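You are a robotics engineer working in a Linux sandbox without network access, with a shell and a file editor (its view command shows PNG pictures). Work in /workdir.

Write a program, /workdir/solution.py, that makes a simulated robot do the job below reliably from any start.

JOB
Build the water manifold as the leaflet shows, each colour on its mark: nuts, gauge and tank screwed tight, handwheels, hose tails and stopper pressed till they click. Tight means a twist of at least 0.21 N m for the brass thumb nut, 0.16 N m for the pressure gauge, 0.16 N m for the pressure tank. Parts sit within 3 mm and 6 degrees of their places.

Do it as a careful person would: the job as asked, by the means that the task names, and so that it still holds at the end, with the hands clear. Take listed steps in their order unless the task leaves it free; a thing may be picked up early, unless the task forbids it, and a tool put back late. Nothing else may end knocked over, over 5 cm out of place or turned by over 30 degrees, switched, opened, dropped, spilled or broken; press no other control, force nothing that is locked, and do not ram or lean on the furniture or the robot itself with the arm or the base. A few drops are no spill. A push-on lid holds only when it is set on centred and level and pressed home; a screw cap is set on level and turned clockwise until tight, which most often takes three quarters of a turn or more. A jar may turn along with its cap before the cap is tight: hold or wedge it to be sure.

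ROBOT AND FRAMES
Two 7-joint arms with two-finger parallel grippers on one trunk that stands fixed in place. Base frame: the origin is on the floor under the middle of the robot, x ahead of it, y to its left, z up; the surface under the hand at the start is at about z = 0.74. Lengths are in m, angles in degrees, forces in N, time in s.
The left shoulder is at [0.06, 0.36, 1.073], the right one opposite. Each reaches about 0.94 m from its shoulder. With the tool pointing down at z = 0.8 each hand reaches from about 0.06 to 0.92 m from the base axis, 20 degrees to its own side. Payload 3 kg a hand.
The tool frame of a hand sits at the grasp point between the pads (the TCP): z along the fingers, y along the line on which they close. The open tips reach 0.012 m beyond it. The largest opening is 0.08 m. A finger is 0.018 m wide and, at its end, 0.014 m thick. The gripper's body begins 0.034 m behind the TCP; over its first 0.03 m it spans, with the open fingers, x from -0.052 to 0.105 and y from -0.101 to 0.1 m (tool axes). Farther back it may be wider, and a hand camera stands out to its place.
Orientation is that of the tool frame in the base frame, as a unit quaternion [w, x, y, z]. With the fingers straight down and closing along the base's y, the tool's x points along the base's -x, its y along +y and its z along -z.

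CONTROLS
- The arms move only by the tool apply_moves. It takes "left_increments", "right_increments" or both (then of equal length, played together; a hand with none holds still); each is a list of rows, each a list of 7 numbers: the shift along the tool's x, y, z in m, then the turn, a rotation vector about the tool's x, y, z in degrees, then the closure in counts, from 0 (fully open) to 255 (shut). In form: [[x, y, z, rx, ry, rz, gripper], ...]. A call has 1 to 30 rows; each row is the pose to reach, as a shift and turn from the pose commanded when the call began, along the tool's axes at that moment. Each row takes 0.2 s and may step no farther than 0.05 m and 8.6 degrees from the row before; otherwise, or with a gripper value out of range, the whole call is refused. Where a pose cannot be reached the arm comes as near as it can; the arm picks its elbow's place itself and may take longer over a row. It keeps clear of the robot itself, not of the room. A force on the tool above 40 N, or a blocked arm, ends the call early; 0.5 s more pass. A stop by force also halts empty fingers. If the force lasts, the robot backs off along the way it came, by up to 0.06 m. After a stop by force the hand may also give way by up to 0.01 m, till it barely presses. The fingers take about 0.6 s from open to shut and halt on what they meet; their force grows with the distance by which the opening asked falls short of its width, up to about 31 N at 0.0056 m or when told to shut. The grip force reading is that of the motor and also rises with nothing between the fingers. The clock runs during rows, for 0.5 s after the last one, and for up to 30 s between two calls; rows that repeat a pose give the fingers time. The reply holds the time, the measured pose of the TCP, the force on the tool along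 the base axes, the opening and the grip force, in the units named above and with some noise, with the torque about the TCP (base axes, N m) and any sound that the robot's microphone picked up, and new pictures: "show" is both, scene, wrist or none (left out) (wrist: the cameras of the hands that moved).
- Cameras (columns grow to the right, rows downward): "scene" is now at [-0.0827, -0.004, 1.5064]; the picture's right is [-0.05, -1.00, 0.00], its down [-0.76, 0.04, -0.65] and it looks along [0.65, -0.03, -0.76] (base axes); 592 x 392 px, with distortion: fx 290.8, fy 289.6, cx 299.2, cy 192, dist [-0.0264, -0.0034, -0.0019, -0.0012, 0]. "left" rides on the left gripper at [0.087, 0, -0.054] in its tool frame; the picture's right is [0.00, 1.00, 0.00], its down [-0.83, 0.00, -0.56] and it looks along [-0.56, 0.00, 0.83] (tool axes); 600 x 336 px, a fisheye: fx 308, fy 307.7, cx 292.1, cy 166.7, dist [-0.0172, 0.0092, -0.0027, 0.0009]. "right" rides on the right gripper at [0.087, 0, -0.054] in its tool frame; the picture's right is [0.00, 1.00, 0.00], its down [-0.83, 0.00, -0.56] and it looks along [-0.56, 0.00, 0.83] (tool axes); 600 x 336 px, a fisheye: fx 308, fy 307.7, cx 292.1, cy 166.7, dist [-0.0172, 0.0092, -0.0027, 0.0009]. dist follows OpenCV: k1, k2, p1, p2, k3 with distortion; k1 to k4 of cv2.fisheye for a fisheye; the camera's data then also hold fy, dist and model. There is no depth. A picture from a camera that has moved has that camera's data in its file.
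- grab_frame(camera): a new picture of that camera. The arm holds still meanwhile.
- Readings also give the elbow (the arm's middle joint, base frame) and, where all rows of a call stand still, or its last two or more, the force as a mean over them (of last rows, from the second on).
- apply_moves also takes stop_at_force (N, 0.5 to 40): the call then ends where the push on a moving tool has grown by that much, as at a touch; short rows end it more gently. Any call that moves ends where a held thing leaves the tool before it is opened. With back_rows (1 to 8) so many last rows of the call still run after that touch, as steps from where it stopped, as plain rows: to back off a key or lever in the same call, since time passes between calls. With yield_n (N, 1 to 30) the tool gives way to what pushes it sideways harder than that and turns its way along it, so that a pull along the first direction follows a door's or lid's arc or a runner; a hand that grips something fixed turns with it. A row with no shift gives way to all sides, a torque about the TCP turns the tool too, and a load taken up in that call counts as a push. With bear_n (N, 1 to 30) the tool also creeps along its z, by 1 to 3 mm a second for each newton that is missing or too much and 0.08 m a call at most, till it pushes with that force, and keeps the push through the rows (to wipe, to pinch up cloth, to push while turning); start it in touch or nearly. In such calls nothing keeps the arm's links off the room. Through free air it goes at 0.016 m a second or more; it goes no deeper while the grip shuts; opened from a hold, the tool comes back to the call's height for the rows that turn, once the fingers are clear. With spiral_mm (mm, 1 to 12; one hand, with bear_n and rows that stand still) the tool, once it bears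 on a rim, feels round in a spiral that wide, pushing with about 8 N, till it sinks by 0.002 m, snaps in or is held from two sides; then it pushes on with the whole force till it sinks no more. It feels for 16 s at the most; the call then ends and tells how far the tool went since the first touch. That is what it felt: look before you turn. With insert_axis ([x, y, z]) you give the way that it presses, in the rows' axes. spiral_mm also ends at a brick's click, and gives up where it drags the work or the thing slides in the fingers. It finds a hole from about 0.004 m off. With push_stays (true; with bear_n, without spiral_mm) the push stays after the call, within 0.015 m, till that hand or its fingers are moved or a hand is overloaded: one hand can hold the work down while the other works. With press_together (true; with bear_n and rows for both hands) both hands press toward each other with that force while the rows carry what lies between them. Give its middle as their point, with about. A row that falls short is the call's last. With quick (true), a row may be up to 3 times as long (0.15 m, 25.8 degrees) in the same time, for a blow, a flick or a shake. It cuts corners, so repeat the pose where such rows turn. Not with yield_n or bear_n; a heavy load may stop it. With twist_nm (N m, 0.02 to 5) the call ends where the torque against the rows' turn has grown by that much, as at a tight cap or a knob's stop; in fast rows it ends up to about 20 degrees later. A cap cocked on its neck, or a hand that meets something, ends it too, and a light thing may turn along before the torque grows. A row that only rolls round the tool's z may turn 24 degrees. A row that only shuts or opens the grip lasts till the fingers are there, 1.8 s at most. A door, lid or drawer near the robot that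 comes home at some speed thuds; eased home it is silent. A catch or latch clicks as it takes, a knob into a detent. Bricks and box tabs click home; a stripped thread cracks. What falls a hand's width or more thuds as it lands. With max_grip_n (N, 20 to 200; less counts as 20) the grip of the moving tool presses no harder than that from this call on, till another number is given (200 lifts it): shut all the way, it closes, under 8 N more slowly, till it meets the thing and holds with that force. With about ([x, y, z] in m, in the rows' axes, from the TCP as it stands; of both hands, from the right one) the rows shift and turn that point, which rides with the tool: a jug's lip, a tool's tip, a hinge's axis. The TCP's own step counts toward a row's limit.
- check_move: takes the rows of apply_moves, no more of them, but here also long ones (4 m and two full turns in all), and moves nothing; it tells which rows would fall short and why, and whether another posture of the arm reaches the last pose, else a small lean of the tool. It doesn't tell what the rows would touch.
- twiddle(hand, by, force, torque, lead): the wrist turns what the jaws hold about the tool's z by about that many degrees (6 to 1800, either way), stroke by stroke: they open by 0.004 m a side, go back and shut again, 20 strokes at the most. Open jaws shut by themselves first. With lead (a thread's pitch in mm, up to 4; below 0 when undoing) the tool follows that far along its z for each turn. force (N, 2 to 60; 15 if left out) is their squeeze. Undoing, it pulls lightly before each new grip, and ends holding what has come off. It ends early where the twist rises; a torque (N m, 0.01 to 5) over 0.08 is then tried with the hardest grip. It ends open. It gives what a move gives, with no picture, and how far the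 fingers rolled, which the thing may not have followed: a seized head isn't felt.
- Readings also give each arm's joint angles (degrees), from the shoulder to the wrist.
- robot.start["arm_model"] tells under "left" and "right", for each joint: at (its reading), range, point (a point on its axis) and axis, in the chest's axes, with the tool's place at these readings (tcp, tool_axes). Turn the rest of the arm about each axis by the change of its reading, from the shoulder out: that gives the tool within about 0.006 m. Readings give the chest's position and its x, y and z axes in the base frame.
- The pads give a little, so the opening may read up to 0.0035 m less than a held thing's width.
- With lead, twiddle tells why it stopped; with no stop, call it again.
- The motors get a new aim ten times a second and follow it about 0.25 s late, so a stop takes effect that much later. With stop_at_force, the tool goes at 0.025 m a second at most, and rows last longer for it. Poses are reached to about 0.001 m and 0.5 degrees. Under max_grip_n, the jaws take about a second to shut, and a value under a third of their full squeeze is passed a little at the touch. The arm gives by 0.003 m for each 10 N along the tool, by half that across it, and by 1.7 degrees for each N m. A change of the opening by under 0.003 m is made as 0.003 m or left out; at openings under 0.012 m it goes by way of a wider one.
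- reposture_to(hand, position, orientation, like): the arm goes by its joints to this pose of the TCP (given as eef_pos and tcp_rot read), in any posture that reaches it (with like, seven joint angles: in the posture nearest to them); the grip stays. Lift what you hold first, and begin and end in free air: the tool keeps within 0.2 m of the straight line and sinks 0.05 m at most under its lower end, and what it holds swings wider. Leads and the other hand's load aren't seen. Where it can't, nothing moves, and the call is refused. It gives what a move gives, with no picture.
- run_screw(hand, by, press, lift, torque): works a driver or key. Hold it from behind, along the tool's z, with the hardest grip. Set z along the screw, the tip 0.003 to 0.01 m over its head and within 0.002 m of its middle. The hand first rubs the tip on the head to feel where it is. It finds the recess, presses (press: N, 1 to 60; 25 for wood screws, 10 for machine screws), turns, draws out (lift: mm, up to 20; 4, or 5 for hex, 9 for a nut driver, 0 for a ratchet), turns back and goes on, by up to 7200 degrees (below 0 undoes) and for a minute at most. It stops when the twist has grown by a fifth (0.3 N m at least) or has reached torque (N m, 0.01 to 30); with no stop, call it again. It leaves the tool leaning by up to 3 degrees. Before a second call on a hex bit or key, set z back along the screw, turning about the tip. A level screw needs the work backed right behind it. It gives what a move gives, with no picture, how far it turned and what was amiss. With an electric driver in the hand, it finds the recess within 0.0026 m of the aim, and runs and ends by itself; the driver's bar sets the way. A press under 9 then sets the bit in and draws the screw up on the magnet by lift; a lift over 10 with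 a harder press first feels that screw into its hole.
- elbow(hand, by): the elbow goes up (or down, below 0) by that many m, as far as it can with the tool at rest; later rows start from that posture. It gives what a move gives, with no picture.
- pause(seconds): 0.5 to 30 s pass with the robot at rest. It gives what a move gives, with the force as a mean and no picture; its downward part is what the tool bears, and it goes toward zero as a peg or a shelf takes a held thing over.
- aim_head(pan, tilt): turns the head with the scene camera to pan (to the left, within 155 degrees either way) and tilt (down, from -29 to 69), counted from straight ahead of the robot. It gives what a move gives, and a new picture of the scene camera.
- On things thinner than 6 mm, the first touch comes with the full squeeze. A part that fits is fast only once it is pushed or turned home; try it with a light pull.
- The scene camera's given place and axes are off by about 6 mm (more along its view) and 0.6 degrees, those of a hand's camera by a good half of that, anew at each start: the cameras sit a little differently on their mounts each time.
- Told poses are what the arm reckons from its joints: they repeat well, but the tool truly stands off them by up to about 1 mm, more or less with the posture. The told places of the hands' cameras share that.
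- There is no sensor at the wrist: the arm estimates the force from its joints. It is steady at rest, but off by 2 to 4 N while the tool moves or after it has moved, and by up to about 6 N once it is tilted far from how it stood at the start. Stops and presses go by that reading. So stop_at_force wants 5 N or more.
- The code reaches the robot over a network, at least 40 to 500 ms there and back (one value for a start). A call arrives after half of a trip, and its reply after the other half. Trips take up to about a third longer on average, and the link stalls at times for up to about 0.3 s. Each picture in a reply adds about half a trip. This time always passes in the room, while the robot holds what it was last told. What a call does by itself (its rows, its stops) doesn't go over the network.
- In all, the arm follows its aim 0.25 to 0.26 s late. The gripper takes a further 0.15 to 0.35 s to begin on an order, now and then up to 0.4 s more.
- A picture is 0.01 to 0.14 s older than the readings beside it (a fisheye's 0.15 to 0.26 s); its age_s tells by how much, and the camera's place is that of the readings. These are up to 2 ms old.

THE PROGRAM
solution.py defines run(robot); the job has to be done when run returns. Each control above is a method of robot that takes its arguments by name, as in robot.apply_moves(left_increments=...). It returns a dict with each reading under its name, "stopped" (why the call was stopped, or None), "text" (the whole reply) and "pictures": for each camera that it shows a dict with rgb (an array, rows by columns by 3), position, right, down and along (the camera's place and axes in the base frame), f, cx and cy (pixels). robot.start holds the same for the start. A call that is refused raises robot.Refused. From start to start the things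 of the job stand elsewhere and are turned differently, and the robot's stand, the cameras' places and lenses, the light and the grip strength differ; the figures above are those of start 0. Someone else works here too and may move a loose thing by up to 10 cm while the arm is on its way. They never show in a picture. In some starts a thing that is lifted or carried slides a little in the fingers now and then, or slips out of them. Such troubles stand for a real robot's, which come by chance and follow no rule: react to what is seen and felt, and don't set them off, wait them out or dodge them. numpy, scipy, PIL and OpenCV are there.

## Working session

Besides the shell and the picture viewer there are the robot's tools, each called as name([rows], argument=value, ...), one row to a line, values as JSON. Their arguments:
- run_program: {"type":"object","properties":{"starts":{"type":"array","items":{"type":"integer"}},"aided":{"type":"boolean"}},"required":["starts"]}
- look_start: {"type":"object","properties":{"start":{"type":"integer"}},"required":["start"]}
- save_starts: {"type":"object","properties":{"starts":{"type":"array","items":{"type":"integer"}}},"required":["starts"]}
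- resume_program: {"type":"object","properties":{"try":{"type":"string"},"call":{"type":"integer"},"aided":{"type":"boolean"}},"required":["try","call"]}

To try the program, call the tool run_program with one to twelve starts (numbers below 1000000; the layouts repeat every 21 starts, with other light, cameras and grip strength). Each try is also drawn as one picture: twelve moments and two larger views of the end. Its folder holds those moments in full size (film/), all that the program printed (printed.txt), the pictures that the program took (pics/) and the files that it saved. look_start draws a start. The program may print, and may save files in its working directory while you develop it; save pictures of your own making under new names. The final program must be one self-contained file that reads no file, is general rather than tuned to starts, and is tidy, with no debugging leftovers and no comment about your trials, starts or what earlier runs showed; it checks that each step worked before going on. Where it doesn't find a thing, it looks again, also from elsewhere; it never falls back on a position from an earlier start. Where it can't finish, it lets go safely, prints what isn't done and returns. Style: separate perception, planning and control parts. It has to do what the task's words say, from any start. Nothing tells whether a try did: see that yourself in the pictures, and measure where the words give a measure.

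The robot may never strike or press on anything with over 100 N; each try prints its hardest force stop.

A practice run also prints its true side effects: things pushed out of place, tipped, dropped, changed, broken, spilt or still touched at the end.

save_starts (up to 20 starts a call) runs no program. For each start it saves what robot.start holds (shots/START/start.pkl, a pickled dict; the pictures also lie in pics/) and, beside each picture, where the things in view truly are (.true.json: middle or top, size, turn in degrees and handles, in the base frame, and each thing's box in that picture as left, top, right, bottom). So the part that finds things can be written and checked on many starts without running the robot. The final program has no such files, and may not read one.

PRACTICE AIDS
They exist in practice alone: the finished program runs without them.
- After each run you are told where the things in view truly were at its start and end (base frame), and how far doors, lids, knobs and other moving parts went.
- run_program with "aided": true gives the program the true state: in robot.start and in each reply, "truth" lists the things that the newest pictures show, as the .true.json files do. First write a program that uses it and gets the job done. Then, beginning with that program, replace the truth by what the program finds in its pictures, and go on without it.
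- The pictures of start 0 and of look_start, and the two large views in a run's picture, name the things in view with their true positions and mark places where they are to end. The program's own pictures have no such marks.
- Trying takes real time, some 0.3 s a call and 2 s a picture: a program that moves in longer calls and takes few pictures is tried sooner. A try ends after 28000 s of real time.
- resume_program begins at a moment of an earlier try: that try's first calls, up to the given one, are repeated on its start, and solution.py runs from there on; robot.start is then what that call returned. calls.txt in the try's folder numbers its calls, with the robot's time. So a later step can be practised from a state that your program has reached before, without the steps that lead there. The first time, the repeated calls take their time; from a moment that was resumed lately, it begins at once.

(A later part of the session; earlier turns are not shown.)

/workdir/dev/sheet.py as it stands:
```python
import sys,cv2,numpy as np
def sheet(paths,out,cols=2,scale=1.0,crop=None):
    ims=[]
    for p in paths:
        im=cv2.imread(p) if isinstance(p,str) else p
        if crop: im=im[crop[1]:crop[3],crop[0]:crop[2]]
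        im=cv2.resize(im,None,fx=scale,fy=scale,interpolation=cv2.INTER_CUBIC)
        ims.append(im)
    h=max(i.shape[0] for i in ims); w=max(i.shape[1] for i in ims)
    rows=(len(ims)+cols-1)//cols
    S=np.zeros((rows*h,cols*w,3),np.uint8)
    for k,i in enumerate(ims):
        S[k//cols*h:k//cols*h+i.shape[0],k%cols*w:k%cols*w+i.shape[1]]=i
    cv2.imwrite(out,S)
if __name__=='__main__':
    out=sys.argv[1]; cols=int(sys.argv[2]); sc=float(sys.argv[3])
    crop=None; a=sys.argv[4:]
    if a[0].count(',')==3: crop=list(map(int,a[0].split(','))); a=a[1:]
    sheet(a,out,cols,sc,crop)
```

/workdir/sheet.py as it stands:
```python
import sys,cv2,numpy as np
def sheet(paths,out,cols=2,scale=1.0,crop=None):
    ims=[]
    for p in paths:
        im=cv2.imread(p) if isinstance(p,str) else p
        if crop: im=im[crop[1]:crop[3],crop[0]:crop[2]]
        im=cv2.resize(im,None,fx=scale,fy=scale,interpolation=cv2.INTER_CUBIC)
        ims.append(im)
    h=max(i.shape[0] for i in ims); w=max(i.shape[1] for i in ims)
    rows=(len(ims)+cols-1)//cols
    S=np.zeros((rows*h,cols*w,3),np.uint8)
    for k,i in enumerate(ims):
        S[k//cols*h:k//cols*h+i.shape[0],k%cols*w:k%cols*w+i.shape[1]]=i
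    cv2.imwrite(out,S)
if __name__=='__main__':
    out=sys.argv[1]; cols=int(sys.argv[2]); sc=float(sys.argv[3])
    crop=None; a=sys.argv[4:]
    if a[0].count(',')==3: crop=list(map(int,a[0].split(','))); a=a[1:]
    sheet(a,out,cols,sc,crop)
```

```bash
cd /workdir; cat dev/src/30_views.py
```

```text
# ======================================================================================
# Perception: pictures, colours and the fitting of shapes
# ======================================================================================

USUAL_WHITE = np.array([200.0, 190, 175])


def sample(image, pixels):
    """The image at (column, row) positions, given in an array of rows and columns; zero outside it."""
    return cv2.remap(image, pixels.astype(np.float32), None, cv2.INTER_LINEAR)


def fill(canvas, pixels, value):
    hull = cv2.convexHull(np.clip(pixels * 16, -1e6, 1e6).astype(np.int32))
    cv2.fillConvexPoly(canvas, hull, value, shift=4)


def chroma(rgb):
    """Redness and yellowness, which hardly change with light and shade."""
    return -np.diff(np.log(rgb + 4.0), axis=-1)


def haze(image):
    small = cv2.resize(image, None, fx=1 / 8, fy=1 / 8, interpolation=cv2.INTER_AREA)
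    return cv2.resize(cv2.GaussianBlur(small, (0, 0), 3), image.shape[::-1])


def colour_odds(rgb, white):
    """For each colour, from -1 (surely not) to 1 (surely), given how the camera shows the block's top."""
    smooth = cv2.GaussianBlur(rgb, (0, 0), 0.6)
    redness, yellowness = np.moveaxis(chroma(smooth) - chroma(white), -1, 0).astype(np.float32)
    light = smooth[..., 0] / np.float32(white[0])
    red = expit((redness - 0.48 - 0.2 * np.maximum(yellowness - 0.2, 0)) / 0.04)
    blue = expit((-0.27 - yellowness - 0.5 * redness) / 0.04)
    brass = expit((yellowness - 0.7) / 0.05) * (1 - red)
    grey = expit((0.2 - yellowness - 0.5 * redness) / 0.03) * (1 - blue)
    brown = np.clip(1 - red - blue - brass - grey, 1e-4, 1)
    ground = haze(brown * light) / haze(brown)
    dark = expit((np.minimum(0.45, 0.8 * ground) - light) / 0.03)
    sooty = expit((0.5 - light / ground) / 0.04) * expit((0.36 - redness) / 0.03)
    black = np.maximum(grey * dark + brown * sooty, expit((0.36 - light / ground) / 0.03) * brass)
    black *= 1 - cv2.dilate(blue, np.ones((5, 5)))
    bright = expit((light / ground - 1.03) / 0.03)
    brass = np.maximum(brass, bright * expit((yellowness - 0.26 - 2.8 * redness) / 0.04) * expit((yellowness - 0.1) / 0.03))
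    brass = np.maximum(brass, bright * cv2.morphologyEx(brass, cv2.MORPH_CLOSE, np.ones((9, 9))))
    wood = expit((0.14 + 1.3 * redness - yellowness) / 0.025)
    chances = [red, blue, brass, black, grey * (1 - dark), grey, brown * wood, brown * (1 - wood), 1 - grey]
    return 2 * np.stack(chances, -1) - 1


class View:
    """A picture of a wrist camera, with the state of its arm."""

    def __init__(self, picture, side, joints, tool, gap):
        self.rgb, self.side, self.joints, self.told_tool, self.gap = picture["rgb"], side, joints, tool, gap
        self.focal, self.middle = np.array([picture["f"], picture["fy"]]), np.array([picture["cx"], picture["cy"]])
        self.distortion = np.r_[picture["dist"][::-1], 1]
        self.told = Pose(picture["position"], axes_from(picture["along"], picture["down"]))
        self.pose, self.tool, self.white = self.told, tool, USUAL_WHITE

    def calibrate(self, calibration):
        deflection = calibration.deflection(self.joints)
        self.pose, self.tool = deflection @ self.told @ calibration.mount, deflection @ self.told_tool
        if self.white is not calibration.white:
            self.white = calibration.white
            self.__dict__.pop("odds", None)
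        return self

    def project(self, points):
        local = self.pose.local(points)
        off_axis = norm(local[..., :2])[..., None] + 1e-12
        angle = np.minimum(np.arctan2(off_axis, local[..., 2:]), 1.6)
        return self.middle + self.focal * angle * np.polyval(self.distortion, angle ** 2) * local[..., :2] / off_axis

    @cached_property
    def open(self):
        """1 where the picture shows the scene, 0 at its rim and on the fingers."""
        rows, columns = np.indices(self.rgb.shape[:2])
        mask = (np.hypot(columns - self.middle[0], rows - self.middle[1]) < 1.02 * self.focal[0]).astype(np.uint8)
        for corners in box_corners(hand_boxes(self.gap)[:FINGER_BOXES]):
            fill(mask, self.project(self.tool.apply(corners)), 0)
        return cv2.erode(mask, np.ones((7, 7), np.uint8), borderValue=0).astype(np.float32)

    @cached_property
    def odds(self):
        return colour_odds(self.shades, self.white) * self.open[..., None]

    @cached_property
    def shades(self):
        return self.rgb.astype(np.float32)

    def shows(self, points):
        return sample(self.open, self.project(np.reshape(points, (1, -1, 3))))[0] > 0.5

    def steepness(self, point):
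        return angle_between(self.pose.p - point, UP)


class Lens:
    """An ideal camera at `eye` that is aimed at `target`; its picture is in metres at the target."""

    def __init__(self, eye, target):
        self.eye, self.target, self.distance = eye, target, norm(target - eye)
        self.pose = Pose(eye, swing(UP, target - eye))

    def project(self, points):
        local = self.pose.local(points)
        return self.distance * local[..., :2] / np.maximum(local[..., 2:], 0.05 * self.distance)

    def back_to_front(self, body):
        eye = body.pose.local(self.eye)
        level = [abs(np.clip(eye[2], solid.bounds[0][2], solid.bounds[1][2]) - eye[2]) for solid in body.kind.solids]
        return [body.kind.solids[i] for i in np.argsort(level, kind="stable")[::-1]]

    def neighbours(self, bodies, radius):
        """The solids of other bodies near the target in the picture, and whether each may hide it."""
        for body in bodies:
            eye, target = body.pose.local(self.eye), body.pose.local(self.target)
            depth = self.pose.local(body.centre)[2]
            if depth > 2 * body.kind.radius and norm(self.project(body.centre)) > radius + 2 * body.kind.radius * self.distance / depth:
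                continue
            for solid in body.kind.solids:
                nearest = np.clip(target, *solid.bounds)
                points = body.pose.apply(solid.corners if len(solid.corners) > 8 or depth > 2 * body.kind.radius else solid.skin)
                points = points[unit(points - self.eye) @ self.pose.z > 0.2]
                if len(points) > 2:
                    yield body.kind, solid.colour, self.project(points), np.dot(target - nearest, eye - nearest) < 0


def hull_of(flat):
    """Indices of the convex hull of flat points, and the outward normal of the edge after each."""
    ring = cv2.convexHull((flat / MM).astype(np.float32), returnPoints=False)[:, 0]
    edges = unit(flat[np.roll(ring, -1)] - flat[ring])
    return ring, edges[:, ::-1] * [1, -1]


def outside_by(flat, points):
    """How far each point lies outside the convex hull of the flat points (negative inside)."""
    ring, normals = hull_of(flat)
    return (points @ normals.T - (flat[ring] * normals).sum(1)).max(1)


def outline(body, eye, others=(), spacing=1.5 * MM):
    """Points on the body's visible colour borders, with their tangents and the colour within."""
    lens = Lens(eye, body.centre)
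    spacing = max(spacing, body.kind.radius / 60)
    solids = lens.back_to_front(body)
    corners = [body.pose.apply(solid.corners) for solid in solids]
    flats = [lens.project(points) for points in corners]
    screens = [flat for _, _, flat, in_front in lens.neighbours(others, body.kind.radius) if in_front]
    found = []
    for i, solid in enumerate(solids):
        ring, normals = hull_of(flats[i])
        start, step = corners[i][ring], corners[i][np.roll(ring, -1)] - corners[i][ring]
        lengths = norm(step) * norm(np.cross(unit(step), unit(start - eye))) + 1e-9
        along = np.arange(spacing / 2, lengths.sum(), spacing)
        edge = np.searchsorted(np.cumsum(lengths), along)
        points = start[edge] + step[edge] * (1 - (np.cumsum(lengths)[edge] - along) / lengths[edge])[:, None]
        flat, keep = lens.project(points), np.ones(len(points), bool)
        for behind, solid_behind in zip(flats[:i], solids):
            covered = outside_by(behind, flat + 0.5 * MM * normals[edge]) < 0
            keep[covered] = solid_behind.colour != solid.colour
        for screen in flats[i + 1:] + screens:
            keep &= outside_by(screen, flat) > 0.5 * MM
        found.append((points[keep], unit(step[edge])[keep], np.full(keep.sum(), solid.colour)))
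    return [np.concatenate(column) for column in zip(*found)]


@dataclass
class Borders:
    """How far a view shows a border off each point of an outline (in pixels), and how sure that is.

    `slopes` tells how each point moves towards its border as the body shifts and turns about its centre.
    """
    slopes: np.ndarray
    offsets: np.ndarray
    weights: np.ndarray

    @staticmethod
    def joined(many):
        return Borders(*(np.concatenate(column) for column in zip(*((b.slopes, b.offsets, b.weights) for b in many))))

    def step(self, scale, stiffness, moved):
        """The change that best meets the borders, against a spring that is already stretched by `moved`."""
        step, spring = np.zeros(len(moved)), stiffness.T @ stiffness
        for _ in range(5):
            trust = self.weights / (1 + ((self.offsets - self.slopes @ step) / scale) ** 2)
            step = np.linalg.solve(self.slopes.T @ (trust[:, None] * self.slopes) + spring,
                                   self.slopes.T @ (trust * self.offsets) - spring @ moved)
        return step

    def judge(self, body, step):
        misses = np.where(self.weights > 0.3, np.minimum(np.abs(self.offsets - self.slopes @ step) / 1.2, 1), 1)
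        met = int((misses < 1).sum())
        return Fit(body, met / max(len(misses), 1), met, misses.mean() if met else 1.0)


def find_borders(view, body, reach, others=()):
    """Looks up to `reach` pixels to each side of the outline: by colour, and over a short reach by sharpness."""
    points, tangents, colours = outline(body, view.pose.p, others)
    if not len(points):
        return Borders(np.zeros((0, 6)), np.zeros(0), np.zeros(0))
    pixels, each, span = view.project(points), np.arange(len(points)), 6
    normals = unit(view.project(points + 0.1 * MM * tangents) - pixels)[:, ::-1] * [1, -1]
    steps = np.arange(-2 * reach - span, 2 * reach + span + 1) / 2
    lines = pixels[:, None] + steps[:, None] * normals[:, None]
    total = np.pad(np.cumsum(sample(view.odds, lines)[each, :, colours], 1), ((0, 0), (1, 0)))
    index = np.arange(span, len(steps) - span)
    contrast = (total[:, index] - total[:, index - span] - total[:, index + span + 1] + total[:, index + 1]) / (2 * span)
    merit = contrast * (1 - 0.3 * (steps[index] / reach) ** 2)
    if reach <= 2:
        shades = sample(view.shades, lines)
        merit = norm(shades[:, index + 1] + shades[:, index + 2] - shades[:, index - 1] - shades[:, index - 2])
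    best = np.clip(merit.argmax(1), 1, len(index) - 2)
    before, peak, after = (merit[each, best + k] for k in (-1, 0, 1))
    offsets = steps[index][best] + 0.25 * np.clip((after - before) / np.maximum(2 * peak - before - after, 1e-6), -1, 1)
    weights = np.clip(2.5 * contrast[each, best] - 0.25, 0, 1) * (peak >= np.maximum(before, after))
    push = np.stack([((view.project(points + 0.1 * MM * d) - pixels) * normals).sum(1) for d in np.eye(3)], 1) / (0.1 * MM)
    shown = sample(view.open, lines[:, [span - 2, len(steps) // 2, 1 - span]]).min(1) > 0.9
    return Borders(np.hstack([push, np.cross(points - body.centre, push)])[shown], offsets[shown], weights[shown])


@dataclass
class Fit:
    body: Body
    agreement: float   # the share of the outline that lies on a border in the pictures
    support: int       # the number of outline points that do
    error: float       # how far the outline lies off them, from 0 to 1


FREE = (0.02, 0.02, 0.02, 30, 30, 30)
FLAT = (0.05, 0.05, 1e-5, 0.005, 0.005, 30)
STANDING = (0.02, 0.02, 0.1 * MM, 0.005, 0.005, 1)


def springs(leeway):
    return 1 / np.r_[leeway[:3], np.radians(leeway[3:])]


def fit_pose(body, views, reaches=(6, 4, 3, 2, 2), leeway=FREE, axes=np.eye(3), others=()):
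    """Moves the body until its outline meets the views; `leeway` limits shifts and turns along `axes`."""
    stiffness = springs(leeway)[:, None] * np.kron(np.eye(2), axes.T)
    start, moved = body, np.zeros(6)
    for reach in reaches:
        borders = Borders.joined([find_borders(view, body, reach, others) for view in views])
        step = borders.step(0.4 * reach, stiffness, moved)
        moved += step
        body = Body(body.kind, start.pose.turned(spun(moved[3:]), start.centre).shifted(moved[:3]))
    return borders.judge(body, step)


class Chip:
    """An undistorted cut-out of a view round a point, without what other bodies hide or account for."""

    def __init__(self, view, centre, radius, others, cell=1.5 * MM, hiding=True):
        self.lens, self.cell, self.half = Lens(view.pose.p, centre), cell, int(radius / cell)
        span = np.arange(-self.half, self.half + 1) * cell
        self.points = self.lens.pose.apply(np.stack([*np.meshgrid(span, span), np.full((len(span),) * 2, self.lens.distance)], -1))
        self.odds = np.ascontiguousarray(np.moveaxis(sample(view.odds, view.project(self.points)), -1, 0))
        masks = np.zeros((len(self.odds) + 1, *self.odds.shape[1:]), np.uint8)
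        for kind, colour, flat, in_front in self.lens.neighbours(others, 1.5 * radius):
            accounted = range(HOLE) if kind is LEAFLET else {colour, BLACK, PALE, GREY}
            for channel in [-1] if in_front and hiding else accounted:
                fill(masks[channel], self.half + flat / cell, 1)
        masks = np.array([cv2.dilate(mask, np.ones((3, 3), np.uint8)) for mask in masks]) > 0
        self.odds[masks[-1] | masks[:-1] & (self.odds > 0)] = 0

    def project(self, points):
        return self.half + self.lens.project(points) / self.cell

    def paint(self, body):
        """The body's colours in this picture, without their blurred borders."""
        canvas = np.full(self.odds.shape[1:], 255, np.uint8)
        for solid in self.lens.back_to_front(body):
            fill(canvas, self.project(body.pose.apply(solid.corners)), solid.colour)
        cross = cv2.getStructuringElement(cv2.MORPH_CROSS, (3, 3))
        canvas[cv2.morphologyEx(canvas, cv2.MORPH_GRADIENT, cross) > 0] = 255
        return canvas

    def evidence(self, body):
        """The colour odds summed over the body's picture, and the area of it that shows, in square mm."""
        canvas = self.paint(body)
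        rows, columns = np.nonzero(canvas != 255)
        odds = self.odds[canvas[rows, columns], rows, columns]
        return (self.cell / MM) ** 2 * np.array([odds.sum(), np.count_nonzero(odds)])

    def evidence_when_shifted(self, body, shifts):
        """The same sum, with the body shifted in the picture by each of `shifts`."""
        canvas = self.paint(body)
        left, top, width, height = cv2.boundingRect((canvas != 255).astype(np.uint8))
        cut = canvas[top:top + height, left:left + width]
        response = sum(cv2.matchTemplate(self.odds[colour], (cut == colour).astype(np.float32), cv2.TM_CCORR)
                       for colour in body.kind.colours)
        return (self.cell / MM) ** 2 * sample(response, shifts + [left, top])

    def blobs(self):
        """The area, colour and middle of each patch in a part's colour."""
        for colour in (RED, BLUE, BRASS, BLACK, PALE):
            mask = cv2.morphologyEx((self.odds[colour] > 0.3).astype(np.uint8), cv2.MORPH_OPEN, np.ones((3, 3), np.uint8))
            _, labels, stats, _ = cv2.connectedComponentsWithStats(mask)
            for label, area in enumerate(stats[1:, 4] * (self.cell / MM) ** 2, 1):
                yield area, colour, self.points[labels == label].mean(0)


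class FloorPlan:
    """The colour odds on a level plane, from the views that look most steeply on each spot."""

    def __init__(self, views, height, middle, half_size, cell=3 * MM):
        self.cell = cell
        self.corner = np.r_[np.subtract(middle[:2], half_size), height]
        rows, columns = np.indices((2 * np.array(half_size)[::-1] / cell).astype(int))
        self.points = self.corner + np.stack([columns, rows, 0 * rows], -1) * cell
        total, weight = 0, 1e-9
        for view in views:
            pixels = view.project(self.points)
            steep = (unit(view.pose.p - self.points)[..., 2:] ** 10).astype(np.float32)
            total = total + steep * sample(view.odds, pixels)
            weight = weight + steep * sample(view.open, pixels)[..., None]
        self.odds = (total / weight).astype(np.float32)

    def match(self, patches, yaws):
        """Where a flat pattern of (colour, weight, corners) fits best: its pose, and its mean odds."""
        best = (-np.inf, None)
        for yaw in yaws:
            turned = [(corners @ turn(UP, yaw).T)[:, :2] / self.cell for _, _, corners in patches]
            low, high = np.floor(np.vstack(turned).min(0)), np.ceil(np.vstack(turned).max(0))
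            templates = {colour: np.zeros((high - low + 1).astype(int)[::-1], np.float32) for colour, _, _ in patches}
            for (colour, weight, _), flat in zip(patches, turned):
                fill(templates[colour], flat - low, weight)
            response = sum(cv2.matchTemplate(np.ascontiguousarray(self.odds[..., colour]), template, cv2.TM_CCORR)
                           for colour, template in templates.items())
            _, peak, _, place = cv2.minMaxLoc(response / sum(np.abs(t).sum() for t in templates.values()))
            if peak > best[0]:
                best = (peak, flat_pose(self.corner + np.r_[place - low, 0] * self.cell, yaw))
        return best[1], best[0]
```

```bash
cd /workdir; cat dev/src/40_scene.py
```

```text
# ======================================================================================
# Perception: the cameras' errors, the furniture and the parts
# ======================================================================================

BOARD_TOP = BENCH_HEIGHT + BOARD_HEIGHT
BLOCK_TOP = BOARD_TOP + BLOCK_HEIGHT


class Calibration:
    """How far one arm's camera and joints truly stand off their told places, and how it shows white."""

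    SPRINGS = np.r_[springs([4 * MM] * 3 + [0.5] * 3), 1 / np.radians([0.1] * 7)]

    def __init__(self, chain):
        self.chain, self.errors, self.white = chain, np.zeros(13), USUAL_WHITE

    @property
    def mount(self):
        return Pose(self.errors[:3], spun(self.errors[3:6]))

    def deflection(self, joints):
        return self.chain.deflection(joints, self.errors[6:])

    def slopes(self, view, centre):
        """The camera's shift and turn about `centre` for each of the errors."""
        _, _, axes, points = self.chain.forward(view.joints[None])
        axes, points = np.vstack([view.pose.R.T, axes[0]]), np.vstack([[view.pose.p] * 3, points[0]])
        return np.vstack([np.hstack([view.pose.R.T, np.zeros((3, 3))]), np.hstack([np.cross(axes, centre - points), axes])]).T

    def learn_white(self, views, block):
        line = block.apply([[x * MM, 4 * MM, 0] for x in range(-140, 141, 10)])
        self.white = np.median(np.vstack([sample(v.shades, v.project(line[None]))[0][v.shows(line)] for v in views]), 0)


def calibrate(calibrations, views, block):
    """Fits the errors of both arms and the block's pose to the block's marks in the views."""
    start, moved = Body(MARKS, block), np.zeros(6 + 2 * 13)
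    stiffness = np.diag(np.r_[springs((0.05, 0.05, 0.3 * MM, 0.01, 0.01, 30)), Calibration.SPRINGS, Calibration.SPRINGS])
    marks = start
    for reach in (10, 7, 4, 2, 2):
        many = []
        for view in views:
            borders = find_borders(view, marks, reach)
            own = -borders.slopes @ calibrations[view.side].slopes(view, marks.centre)
            many.append(replace(borders, slopes=np.hstack([borders.slopes, *(own * (side == view.side) for side in SIDES)])))
        borders = Borders.joined(many)
        step = borders.step(0.4 * reach, stiffness, moved)
        moved += step
        marks = Body(MARKS, block.turned(spun(moved[3:6]), start.centre).shifted(moved[:3]))
        for side, errors in zip(SIDES, moved[6:].reshape(2, 13)):
            calibrations[side].errors = errors.copy()
            if reach == 7:
                calibrations[side].learn_white([view for view in views if view.side == side], marks.pose)
        for view in views:
            view.calibrate(calibrations[view.side])
    return borders.judge(marks, step)


def rectangle(x, y):
    return np.array(list(itertools.product(x, y, [0]))) * MM


def find_block(views, near=(0.55, 0), half_size=(0.35, 0.5)):
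    """The block's rough pose by the pattern of its marks, or None."""
    marks = [(solid.colour, 1, solid.corners) for solid in MARKS.solids if solid.colour in (RED, BLUE)]
    pattern = [(RED, -0.15, rectangle((-150, 150), (-55, 52))), (BLUE, -0.15, rectangle((-150, 150), (-55, 52))),
               (GREY, 0.15, rectangle((-150, 150), (-55, 52))), *marks, *((GREY, 0, corners) for _, _, corners in marks)]
    plan = FloorPlan(views, BLOCK_TOP, near, half_size, cell=4 * MM)
    pose, _ = plan.match(pattern, range(0, 360, 6))
    pose, score = plan.match(pattern, heading(pose.x) + np.arange(-4, 5))
    return pose, score


def find_board(views, block):
    pattern = [(BENCH, 1, rectangle((-445, 445), (-185, 190))), (BENCH, -1, rectangle((-420, 420), (-165, 165))),
               (BENCH, 0, rectangle((-395, 395), (-145, 140)))]
    pose, score = FloorPlan(views, BOARD_TOP, block.p, (0.4, 0.65), cell=4 * MM).match(pattern, np.arange(-120, -60, 2))
    return fit_pose(Body(BOARD, pose), views, (8, 5, 3), FLAT, others=[Body(BLOCK, block)]),score


def find_leaflet(views, board):
    pattern = [(GREY, -1, rectangle((-240, 240), (-20, 20))), (GREY, 1, rectangle((-210, 210), (0, 20)))]
    plan = FloorPlan(views, BENCH_HEIGHT + 4 * MM, board.apply([0, 0.27, 0]), (0.15, 0.45), cell=4 * MM)
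    pose, score = plan.match(pattern, np.arange(-115, -65, 2))
    return fit_pose(Body(LEAFLET, pose @ Pose(R=turn(AHEAD, LEAFLET_SLOPE))), views, (10, 6, 3), FLAT),score


def find_plate(views, others):
    pattern = [(GREY, -0.5, rectangle((-165, 165), (-28, 28))), (GREY, 1, rectangle((-149, 149), (-16, 16)))]
    plan = FloorPlan(views, BOARD_TOP + 13 * MM, (0.55, 0), (0.4, 0.6), cell=4 * MM)
    pose, score = plan.match(pattern, range(0, 180, 3))
    return fit_pose(Body(PLATE, pose.shifted([0, 0, -5 * MM])), views, others=others),score


class Scene:
    """What is known of the workplace."""

    ZONE = ((-0.56, 0.56), (-0.23, 0.42))

    def __init__(self, block, board, leaflet):
        self.block, self.board, self.leaflet = block, board, leaflet
        self.loose = []
        self.fitted = []

    def furniture(self):
        return [Body(BLOCK, self.block), Body(HOLDERS, self.board), Body(LEAFLET, self.leaflet),
                *(Body(kind.installed, self.block @ pose) for kind, pose in self.fitted)]

    def bodies(self, *without):
        return self.furniture() + [body for body in self.loose if body not in without]

    def floor(self, points):
        """The height of bench, board or block under each point."""
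        def over(pose, solid):
            local = pose.local(points)[..., :2]
            return ((local > solid.bounds[0][:2]) & (local < solid.bounds[1][:2])).all(-1)
        return np.where(over(self.block, BLOCK.solids[1]), BLOCK_TOP, np.where(over(self.board, BOARD.solids[0]), BOARD_TOP, BENCH_HEIGHT))

    def in_zone(self, point):
        return all(low < value < high for value, (low, high) in zip(self.board.local(point), self.ZONE))

    def missing(self):
        """The kinds of which not every piece is accounted for."""
        known = [body.kind for body in self.loose] + [kind for kind, _ in self.fitted]
        return [kind for kind in ROUND_PARTS if known.count(kind) < kind.count]


def resting(kind, axes, spot, floor):
    """A body with these axes that has its middle over `spot` and its lowest point at height `floor`."""
    lowest = ((kind.skin - kind.middle) @ axes[2]).min()
    return Body(kind, Pose(np.r_[spot[:2], floor - lowest] - axes @ kind.middle, axes))


def best_views(views, point, count):
    """The views that show the point from nearest and most steeply."""
    rim = point + circle(0.025, 0, 6)
    merits = [view.shows(rim).mean() ** 2 * unit(view.pose.p - point)[2] / norm(view.pose.p - point) for view in views]
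    return [views[i] for i in np.argsort(merits)[::-1][:count] if merits[i] > 0.35 * max(merits)]


def blobs_in(views, scene, known):
    """The patches of colour that no known body accounts for, the largest first."""
    found = []
    for view in views:
        nadir = np.r_[view.pose.p[:2], BOARD_TOP + 15 * MM]
        chip = Chip(view, nadir, 1.3 * norm(view.pose.p - nadir), known, cell=2.5 * MM, hiding=False)
        found += [(area * unit(view.pose.p - point)[2] ** 2, colour, point) for area, colour, point in chip.blobs()
                  if 90 < area < 8000 and scene.in_zone(point)]
    return sorted(found, key=lambda blob: -blob[0])


def weigh(body, chips):
    evidence, area = sum(chip.evidence(body) for chip in chips)
    return evidence, evidence / max(area, 1)


def plausibility(body, scene):
    """Less than 1 for a body that floats, sinks into the floor, stands on its head or leans."""
    gap = np.percentile(body.skin[:, 2] - scene.floor(body.skin), 1)
    leans = min(abs(body.tilt - tilt) for tilt in body.kind.rests) > (0.5 if body.kind.length < 0.02 or body.tilt < 30 else 15)
    return (0.7 + 0.3 * np.exp(-(gap / (2.5 * MM)) ** 2)) * (0.85 if body.tilt > 110 else 1) * (0.8 if leans else 1)


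def guesses_at(kinds, centre, floor, chips):
    """The few ways in which parts of these kinds would best explain the colours round a spot."""
    span = np.arange(-27, 28, 1.5)
    shifts = np.array(list(itertools.product(span, span, (0, -6, 6)))) * MM
    moves = [(chip.project(centre + shifts) - chip.half)[None] for chip in chips]
    scored = []
    for kind in kinds:
        for tilt in kind.rests + kind.leans:
            for yaw in range(0, 360, 360 if tilt % 180 == 0 else 15 if kind.length > 0.02 else 45):
                body = resting(kind, turn(UP, yaw) @ turn(LEFT, tilt), centre, floor)
                sums = sum(chip.evidence_when_shifted(body, move)[0] for chip, move in zip(chips, moves))
                scored.append((sums.max() * (1 if tilt in kind.rests else 0.85), Body(kind, body.pose.shifted(shifts[sums.argmax()]))))
    scored.sort(key=lambda guess: -guess[0])
    guesses = []
    for score, body in scored:
        distinct = not any(body.kind is other.kind and angle_between(body.pose.z, other.pose.z) < 35 for other in guesses)
        if score > 0.6 * scored[0][0] > 0 and distinct and len(guesses) < 4:
            guesses.append(body)
    return guesses


def identify(kinds, spot, views, scene, known):
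    """The part of these kinds that best explains the views round a spot, or None."""
    centre = np.r_[spot[:2], scene.floor(spot) + 18 * MM]
    views = best_views(views, centre, 4)
    if not views:
        return None
    chips = [Chip(view, centre, 0.035 + max(kind.radius for kind in kinds), known) for view in views]
    fits = []
    for guess in guesses_at(kinds, centre, scene.floor(spot), chips):
        fits.append(fit_pose(guess, views, others=known))
        if round(guess.tilt) % 180 == 0:
            flat = resting(guess.kind, guess.pose.R, fits[-1].body.centre, scene.floor(fits[-1].body.centre))
            fits.append(fit_pose(flat, views, (4, 3, 2, 2), STANDING, others=known))
    results = [(weigh(fit.body, chips), fit) for fit in fits]
    results = [(evidence * (1 - fit.error) * plausibility(fit.body, scene), share, fit) for (evidence, share), fit in results]
    if not results:
        return None
    merit, share, fit = max(results, key=lambda result: result[0])
    fit.share, fit.merit, fit.alternatives = share, merit, [(r[2].body.kind.name, round(r[2].body.tilt), round(r[0])) for r in results]  #DBG
    return fit if share > 0.4 and fit.agreement > 0.35 else None


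def find_parts(scene, views):
    """Adds to the scene the missing parts that the views show."""
    failed = []
    for _ in range(3):
        before = len(scene.loose)
        for _, colour, spot in blobs_in(views, scene, scene.bodies()):
            kinds = [kind for kind in scene.missing() if colour in kind.colours]
            explained = any(norm(body.skin[:, :2] - spot[:2]).min() < 0.02 for body in scene.loose[before:])
            if kinds and not explained and not any(colour == c and norm(spot - p) < 0.012 for c, p in failed):
                fit = identify(kinds, spot, views, scene, scene.bodies())
                if fit:
                    scene.loose.append(fit.body)
                    fit.body.fit = fit  #DBG
                else:
                    failed.append((colour, spot))
        if len(scene.loose) == before or not scene.missing():
            break
```

```bash
cd /workdir; cat dev/lib.py
```

```text
import glob,pickle,time,sys,os
for f in sorted(glob.glob('/workdir/dev/src/*.py')): exec(compile(open(f).read(),f,'exec'))
sys.path.insert(0,'/workdir')
from sheet import sheet
STARTS=(0,1,3,4,5,6,7,9,10,13,15,16)
def told(r,s): return Pose(r[s+'_eef_pos'],Rotation.from_quat(r[s+'_tcp_rot'],scalar_first=True).as_matrix())
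def mkview(r,s): return View(r['pictures'][s],s,np.radians(r[s+'_joint angles']),told(r,s),r[s+'_finger_gap'])
def dataset(st,run='006'):
    L=pickle.load(open(f'/workdir/runs/{run}_start{st}/log.pkl','rb'))
    return L,[mkview(r,s) for r in L[1:] for s in r.get('pictures',{})]
def draw(view,bodies,gain=1.0,scale=1,colour=(0,255,0)):
    im=cv2.resize(np.clip(view.rgb[:,:,::-1]*float(gain),0,255).astype(np.uint8),None,fx=scale,fy=scale,interpolation=cv2.INTER_CUBIC)
    for b in bodies:
        if view.pose.local(b.centre)[2]<0.02: continue
        for u,v in (view.project(outline(b,view.pose.p,spacing=0.0015)[0])+0.5)*scale-0.5:
            if 0<=u<im.shape[1]-1 and 0<=v<im.shape[0]-1: im[int(round(v)),int(round(u))]=colour
    return im
COL=np.array([[0,0,255],[255,0,0],[0,255,255],[0,0,0],[255,255,255],[0,0,0],[80,130,190],[40,110,60],[0,0,0]],float)
def classes(odds):
    p=(odds+1)/2; p[...,GREY]=0; p[...,HOLE]=0; p[...,WOOD]*=1-p[...,BLACK]; p[...,BENCH]*=1-p[...,BLACK]
    return np.clip(p@COL*(np.abs(odds).sum(-1,keepdims=True)>0)+128*(np.abs(odds).sum(-1,keepdims=True)==0),0,255).astype(np.uint8)
def calset(st):
    L,V=dataset(st); P,x=pickle.load(open(f'/workdir/dev/cal{st}.pkl','rb'))
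    for v,(p,R) in zip(V,P): v.tool=Pose(p,R)@v.told.inverse()@v.told_tool; v.pose=Pose(p,R)
    B=flat_pose(x[12:15],np.degrees(x[15])); pts=B.apply([[x*MM,0.003,0] for x in range(-140,141,10)])
    for side in SIDES:
        W=np.median(np.vstack([sample(v.rgb,v.project(pts[None]))[0][v.shows(pts)] for v in V if v.side==side and v.steepness(B.p)<50]),0)
        for v in V:
            if v.side==side: v.white=W
    return L,V,B
np.set_printoptions(precision=2,suppress=True,linewidth=200)
def chains(S):
    chest=Pose(S['chest position'],np.transpose(S['chest axes'])); return {k:Chain(S['arm_model'][k],chest) for k in SIDES}
def calset(st,run='006'):
    L,V=dataset(st,run); C={k:Calibration(c) for k,c in chains(L[0]).items()}
    f=f'/workdir/dev/cache_{run}_{st}.pkl'
    if not os.path.exists(f):
        pose,_=find_block([V[0],V[9]]); B=calibrate(C,[v for v in V if norm(v.pose.p-pose.p)<0.36],pose).body.pose
        pickle.dump(({k:(c.errors,c.white) for k,c in C.items()},B.p,B.R),open(f,'wb'))
    d,p,R=pickle.load(open(f,'rb'))
    for k in SIDES: C[k].errors,C[k].white=d[k]
    for v in V: v.calibrate(C[v.side])
    return L,V,Pose(p,R),C
TN={'cartridge':'cartridge','tail':'tail','handwheel':'handwheel','stopper':'stopper','nut':'nut','plate':'plate'}
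def versus(b,T):
    k=b.kind.name.split()[-1]; c=[t for t in T if k in t['name']]
    if not c: return 'c=%s tilt %.0f yaw %.0f'%(b.centre,b.tilt,heading(b.pose.z))
    t=min(c,key=lambda t:norm(b.centre-t['centre']))
    return 'd=%s tilt %.0f/%d yaw %.0f/%d'%(((b.centre-t['centre'])*1000).round(1),b.tilt,t['tilt'],heading(b.pose.z),t['yaw'])
def crop(view,bodies,centre,half=45,scale=4,gain=None):
    u,v=view.project(centre); g=gain or 210/view.white.mean()
    im=draw(view,bodies,g,scale); P=np.zeros((im.shape[0]+4*half*scale,im.shape[1]+4*half*scale,3),np.uint8); P[2*half*scale:-2*half*scale,2*half*scale:-2*half*scale]=im
    u,v=int((np.clip(u,0,599)+half)*scale),int((np.clip(v,0,335)+half)*scale); return P[v:v+2*half*scale,u:u+2*half*scale].copy()
def ccrop(view,centre,half=45,scale=4):
    u,v=view.project(centre); im=cv2.copyMakeBorder(classes(view.odds),2*half,2*half,2*half,2*half,0); u,v=int(np.clip(u,0,599)+half),int(np.clip(v,0,335)+half)
    return cv2.resize(im[v:v+2*half,u:u+2*half],None,fx=scale,fy=scale,interpolation=cv2.INTER_NEAREST)
def scene_of(st):
    L,V,B,C=calset(st); board=find_board(V,B)[0].body.pose; lf,sc=find_leaflet(V,board)
    return L,V,Scene(B,board,lf.body.pose)
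def load_scene(st):
    K={k.name:k for k in ROUND_PARTS+[PLATE]}; D=pickle.load(open(f'/workdir/dev/scene{st}.pkl','rb'))
    P={n:Pose(p,R) for n,p,R in D[-3:]}; S=Scene(P['block'],P['board'],P['leaflet']); S.loose=[Body(K[n],Pose(p,R)) for n,p,R in D[:-3]]
    return S
def zoom(view,body,size=300,radius=None,lines=True,roll=True):
    """undistorted, axis-up enlargement with outline"""
    radius=radius or body.kind.radius*1.25; lens=Lens(view.pose.p,body.centre)
    if roll and norm(np.cross(lens.pose.z,body.pose.z))>0.2: lens.pose=Pose(lens.eye,axes_from(lens.pose.z,-body.pose.z))
    sp=np.linspace(-radius,radius,size); g=lens.pose.apply(np.stack([*np.meshgrid(sp,sp),np.full((size,size),lens.distance)],-1))
    im=cv2.remap(view.rgb,view.project(g).astype(np.float32),None,cv2.INTER_CUBIC)[:,:,::-1].astype(float); im=np.clip(255*(im/max(np.percentile(im,99),60))**0.8,0,255).astype(np.uint8).copy()
    if lines:
        for u,v in ((lens.project(outline(body,view.pose.p,spacing=0.0015)[0])+radius)/(2*radius)*(size-1)).round().astype(int):
            if 0<=u<size-1 and 0<=v<size-1: im[v:v+2,u:u+2]=(0,255,0)
    return im
```

```bash
cd /workdir; cat dev/e2.py; cat dev/t_det.py; cat dev/mk.sh; cat sheet.py
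```

```text
import pickle,time
T0=time.time()
LOG=[]
def say(*a):
    with open('log.txt','a') as f: print(*a,file=f)
SKIP=('left_','right_','time_s','chest','head pan','left joints allow','right joints allow','stops so far')
class X:
    def __init__(s,robot):
        s.robot=robot; s.r=robot.start; s.grip={k:0 for k in SIDES}
        chest=Pose(s.r['chest position'],np.transpose(s.r['chest axes']))
        s.ch={k:Chain(s.r['arm_model'][k],chest) for k in SIDES}
    def pose(s,k): return Pose(s.r[k+'_eef_pos'],Rotation.from_quat(s.r[k+'_tcp_rot'],scalar_first=True).as_matrix())
    def call(s,name,k,**a):
        r=getattr(s.robot,name)(**a); s.r=r; LOG.append(r)
        ex=[l for l in r['text'].split('\n') if not l.startswith(SKIP) and not l.startswith('{') ]
        if ex or r['stopped'] or set(a)-{'left_increments','right_increments','show'}:
            say(len(LOG),round(time.time()-T0),name,{x:y for x,y in a.items() if 'incr' not in x},'t',r['time_s'],r[k+'_eef_pos'],'spin',round(spin_of(s.pose(k).R)),'gap',r[k+'_finger_gap'],'F',r[k+'_wrist_force'],'T',r[k+'_wrist_torque'],(r['stopped'] or '')[:90],[e[:200] for e in ex if not e.startswith('stopped')])
        return r
    def send(s,k,poses,**o):
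        while poses:
            c=s.pose(k); rows=[[*map(float,c.local(p.p)),*map(float,np.degrees(Rotation.from_matrix(c.R.T@p.R).as_rotvec())),s.grip[k]] for p in poses[:30]]
            poses=poses[30:]
            r=s.call('apply_moves',k,**{k+'_increments':rows},**({} if poses else o))
            if r['stopped']: break
        return r
    def go(s,k,p=None,spin=None,gap=None,hold=0,step=0.045,pointing=-UP,**o):
        c=s.pose(k); g=Pose(c.p if p is None else p,c.R if spin is None else tool_axes(spin,unit(pointing)))
        if gap is not None: s.grip[k]=int(round(255*(1-gap/0.08)))
        q,ok=s.ch[k].solve([g]); assert abs(np.degrees(q[0,6])+45)<160; d=s.ch[k].spin_change(np.radians(s.r[k+'_joint angles']),q[0]); s0=spin_of(c.R)
        n=int(max(1,np.ceil(norm(g.p-c.p)/step),np.ceil(np.hypot(d,1.5*angle_between(c.z,g.z))/8)))
        return s.send(k,[Pose(c.p+(g.p-c.p)*t,tool_axes(s0+d*t,unit(c.z+(g.z-c.z)*t))) for t in np.arange(1,n+1)/n]+[g]*hold,**o)
    def over(s,k,p,spin,z=0.90,**o):
        c=s.pose(k); s.go(k,[*c.p[:2],max(z,c.p[2])]); s.go(k,[p[0],p[1],z],spin,**o); s.go(k,p,spin); return s.go(k,p,spin,hold=1,show='wrist')
    def still(s,k,n=2,**o): return s.send(k,[s.pose(k)]*n,**o)
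    def pick(s,k,p,spin,gap):
        s.over(k,np.array(p)+[0,0,0.05],spin,gap=gap); s.go(k,p,spin,step=0.02); s.go(k,p,spin,hold=1,show='wrist')
        s.go(k,gap=0.0,hold=3); say('gripped gap',s.r[k+'_finger_gap'],s.r[k+'_gripper_force'])
        s.go(k,np.array(p)+[0,0,0.03],step=0.015,hold=2,show='wrist'); say('lifted',s.r[k+'_finger_gap'],s.r[k+'_wrist_force'])
    def park(s,k): s.go(k,s.pose(k).p*[1,1,0]+[0,0,0.98]); s.go(k,[0.38,0.42 if k=='left' else -0.42,1.05],0)
    def truth(s,name,p):
        T=[t for t in s.r.get('truth',[]) if name in t['name'] and norm(np.array(t['centre'])[:2]-np.array(p)[:2])<0.02]; say('   truth',[(t['centre'],t['tilt'],t['yaw'],t['foot_top_z']) for t in T])
def run(robot):
    x=X(robot)
    try: job(x)
    finally: pickle.dump(LOG,open('log.pkl','wb'))

def lower(x,k,dz,f,step=0.002,**o):
    c=x.pose(k); n=int(np.ceil(dz/step))
    return x.send(k,[c.shifted([0,0,-dz*i/n]) for i in range(1,n+1)],stop_at_force=f,**o)
def strip(x,k,t,name):
    for tq in (0.35,0.5,0.7,1.0):
        r=x.call('twiddle',k,hand=k,by=90,force=20,torque=tq,lead=2.0)
        x.grip[k]=int(255*(1-r[k+'_finger_gap']/0.08)); x.truth(name,t)
def screw(x,k,t,tq,name):
    for i in range(6):
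        r=x.call('twiddle',k,hand=k,by=540,force=20,torque=tq,lead=2.0)
        x.grip[k]=int(255*(1-r[k+'_finger_gap']/0.08)); x.still(k,show='wrist'); x.truth(name,t)
        if r['stopped']: break
def job(x):
    if x.r['truth'][0]['centre'][0]<0.6:
        B=flat_pose([0.5565,-0.010,0.799],-90)
        x.park('left'); k='right'; say('== cartridge')
        x.pick(k,[0.598,-0.28,0.749+0.045],90,0.035)
        t=B.apply([-0.026,-0.03,0.045+0.005]); x.over(k,t,90)
        lower(x,k,0.035,8,0.003); x.truth('cartr',t)
        x.go(k,gap=0.03,hold=1); x.go(k,t+[0,0,0.03],90,hold=2,show='wrist'); x.truth('cartr',t)
        say('== plate')
        x.pick(k,[0.425,-0.01,0.764],90,0.055)
        t=B.apply([0,-0.03,0.007+0.042]); x.over(k,t,90); x.truth('plate',t)
        lower(x,k,0.04,8,0.003,show='wrist'); x.truth('plate',t)
        if x.pose(k).p[2]>0.82: x.still(k,bear_n=10,spiral_mm=3,show='wrist'); x.truth('plate',t)
        x.go(k,gap=0.05,hold=1); x.go(k,t+[0,0,0.03],90,hold=2,show='wrist'); x.truth('plate',t)
        say('== nut')
        x.pick(k,[0.621,-0.377,0.749+0.014],0,0.05)
        t=B.apply([0.134,-0.03,0.03+0.014+0.004]); x.over(k,t,0)
        lower(x,k,0.025,6,0.0015,show='wrist'); x.truth('nut',t)
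        if x.pose(k).p[2]>0.799+0.043: x.still(k,bear_n=8,spiral_mm=3,show='wrist'); x.truth('nut',t)
        screw(x,k,t,0.3,'nut'); strip(x,k,t,'nut')
        x.go(k,t+[0,0,0.03],hold=2,show='wrist'); x.truth('nut',t)
        say('== wheel')
        x.pick(k,[0.448,-0.411,0.749+0.0135],90,0.055)
        t=B.apply([-0.026,-0.03,0.037+0.0135+0.004]); x.over(k,t,90)
        lower(x,k,0.02,6,0.0015,show='wrist'); x.truth('wheel',t)
        if x.pose(k).p[2]>0.799+0.0495: x.still(k,bear_n=8,spiral_mm=3,show='wrist'); x.truth('wheel',t)
        for f in (12,22,32): lower(x,k,0.016,f,0.001,show='wrist'); x.truth('wheel',t)
        x.go(k,gap=0.05,hold=2); x.go(k,t+[0,0,0.03],90,hold=2,show='wrist'); x.truth('wheel',t)
    else:
        B=flat_pose([0.622,-0.0855,0.799],83.1)
        x.park('right'); k='left'; say('== gauge')
        x.pick(k,[0.764,0.020,0.74+0.042],0,0.065)
        t=B.apply([-0.134,0.03,0.042+0.004]); x.over(k,t,0)
        lower(x,k,0.02,6,0.0015,show='wrist')
        if x.pose(k).p[2]>0.799+0.041: x.still(k,bear_n=8,spiral_mm=3,show='wrist')
        screw(x,k,t,0.25,'gauge'); x.go(k,t+[0,0,0.04],0,hold=2,show='wrist');x.go(k,t+[0.05,0,0.06],-80,hold=2,show='wrist'); x.go(k,t+[0,0,0.04],0); x.go(k,t-[0,0,0.012],0); strip(x,k,t,'gauge')
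        x.go(k,t+[0,0,0.04],hold=2,show='wrist')
exec(open('/workdir/dev/lib.py').read())
for st in map(int,sys.argv[1:]) if sys.argv[1:] else STARTS:
    L,V,S=scene_of(st); pl,sc2=find_plate(V,S.bodies()); S.loose.append(pl.body)
    t1=time.time(); find_parts(S,V); t2=time.time(); T=L[0]['truth']
    print('==',st,'t %.1f'%(t2-t1),'missing',[k.name for k in S.missing()],'min share %.2f ag %.2f'%(min(b.fit.share for b in S.loose[1:]),min(b.fit.agreement for b in S.loose[1:])))
    pickle.dump([(b.kind.name,b.pose.p,b.pose.R) for b in S.loose]+[(n,p.p,p.R) for n,p in (('block',S.block),('board',S.board),('leaflet',S.leaflet))],open(f'/workdir/dev/scene{st}.pkl','wb'))
    for b in S.loose[1:]:
        c=[t for t in T if b.kind.name.split()[-1] in t['name']]; t=min(c,key=lambda t:norm(b.centre-t['centre'])) if c else None
        if (t is not None and (norm(b.centre-t['centre'])>0.005 or abs(b.tilt-t['tilt'])>8)) or b.fit.share<0.5 or b.fit.agreement<0.6:
            print('  %-16s'%b.kind.name,versus(b,T),'sh %.2f ag %.2f er %.2f'%(b.fit.share,b.fit.agreement,b.fit.error),[(a[0].split()[-1][:4],)+a[1:] for a in b.fit.alternatives])
    for t in T:
        if 'block' not in t['name'] and min(norm(b.centre-t['centre']) for b in S.loose)>0.01: print('   UNSEEN',t['name'],t['centre'],t['tilt'],S.board.local(t['centre']),sum(v.shows(np.array(t['centre']))[0] for v in V))
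#!/bin/bash
cat /workdir/dev/base.py "$1" > /workdir/solution.py
import sys,cv2,numpy as np
def sheet(paths,out,cols=2,scale=1.0,crop=None):
    ims=[]
    for p in paths:
        im=cv2.imread(p) if isinstance(p,str) else p
        if crop: im=im[crop[1]:crop[3],crop[0]:crop[2]]
        im=cv2.resize(im,None,fx=scale,fy=scale,interpolation=cv2.INTER_CUBIC)
        ims.append(im)
    h=max(i.shape[0] for i in ims); w=max(i.shape[1] for i in ims)
    rows=(len(ims)+cols-1)//cols
    S=np.zeros((rows*h,cols*w,3),np.uint8)
    for k,i in enumerate(ims):
        S[k//cols*h:k//cols*h+i.shape[0],k%cols*w:k%cols*w+i.shape[1]]=i
    cv2.imwrite(out,S)
if __name__=='__main__':
    out=sys.argv[1]; cols=int(sys.argv[2]); sc=float(sys.argv[3])
    crop=None; a=sys.argv[4:]
    if a[0].count(',')==3: crop=list(map(int,a[0].split(','))); a=a[1:]
    sheet(a,out,cols,sc,crop)
```

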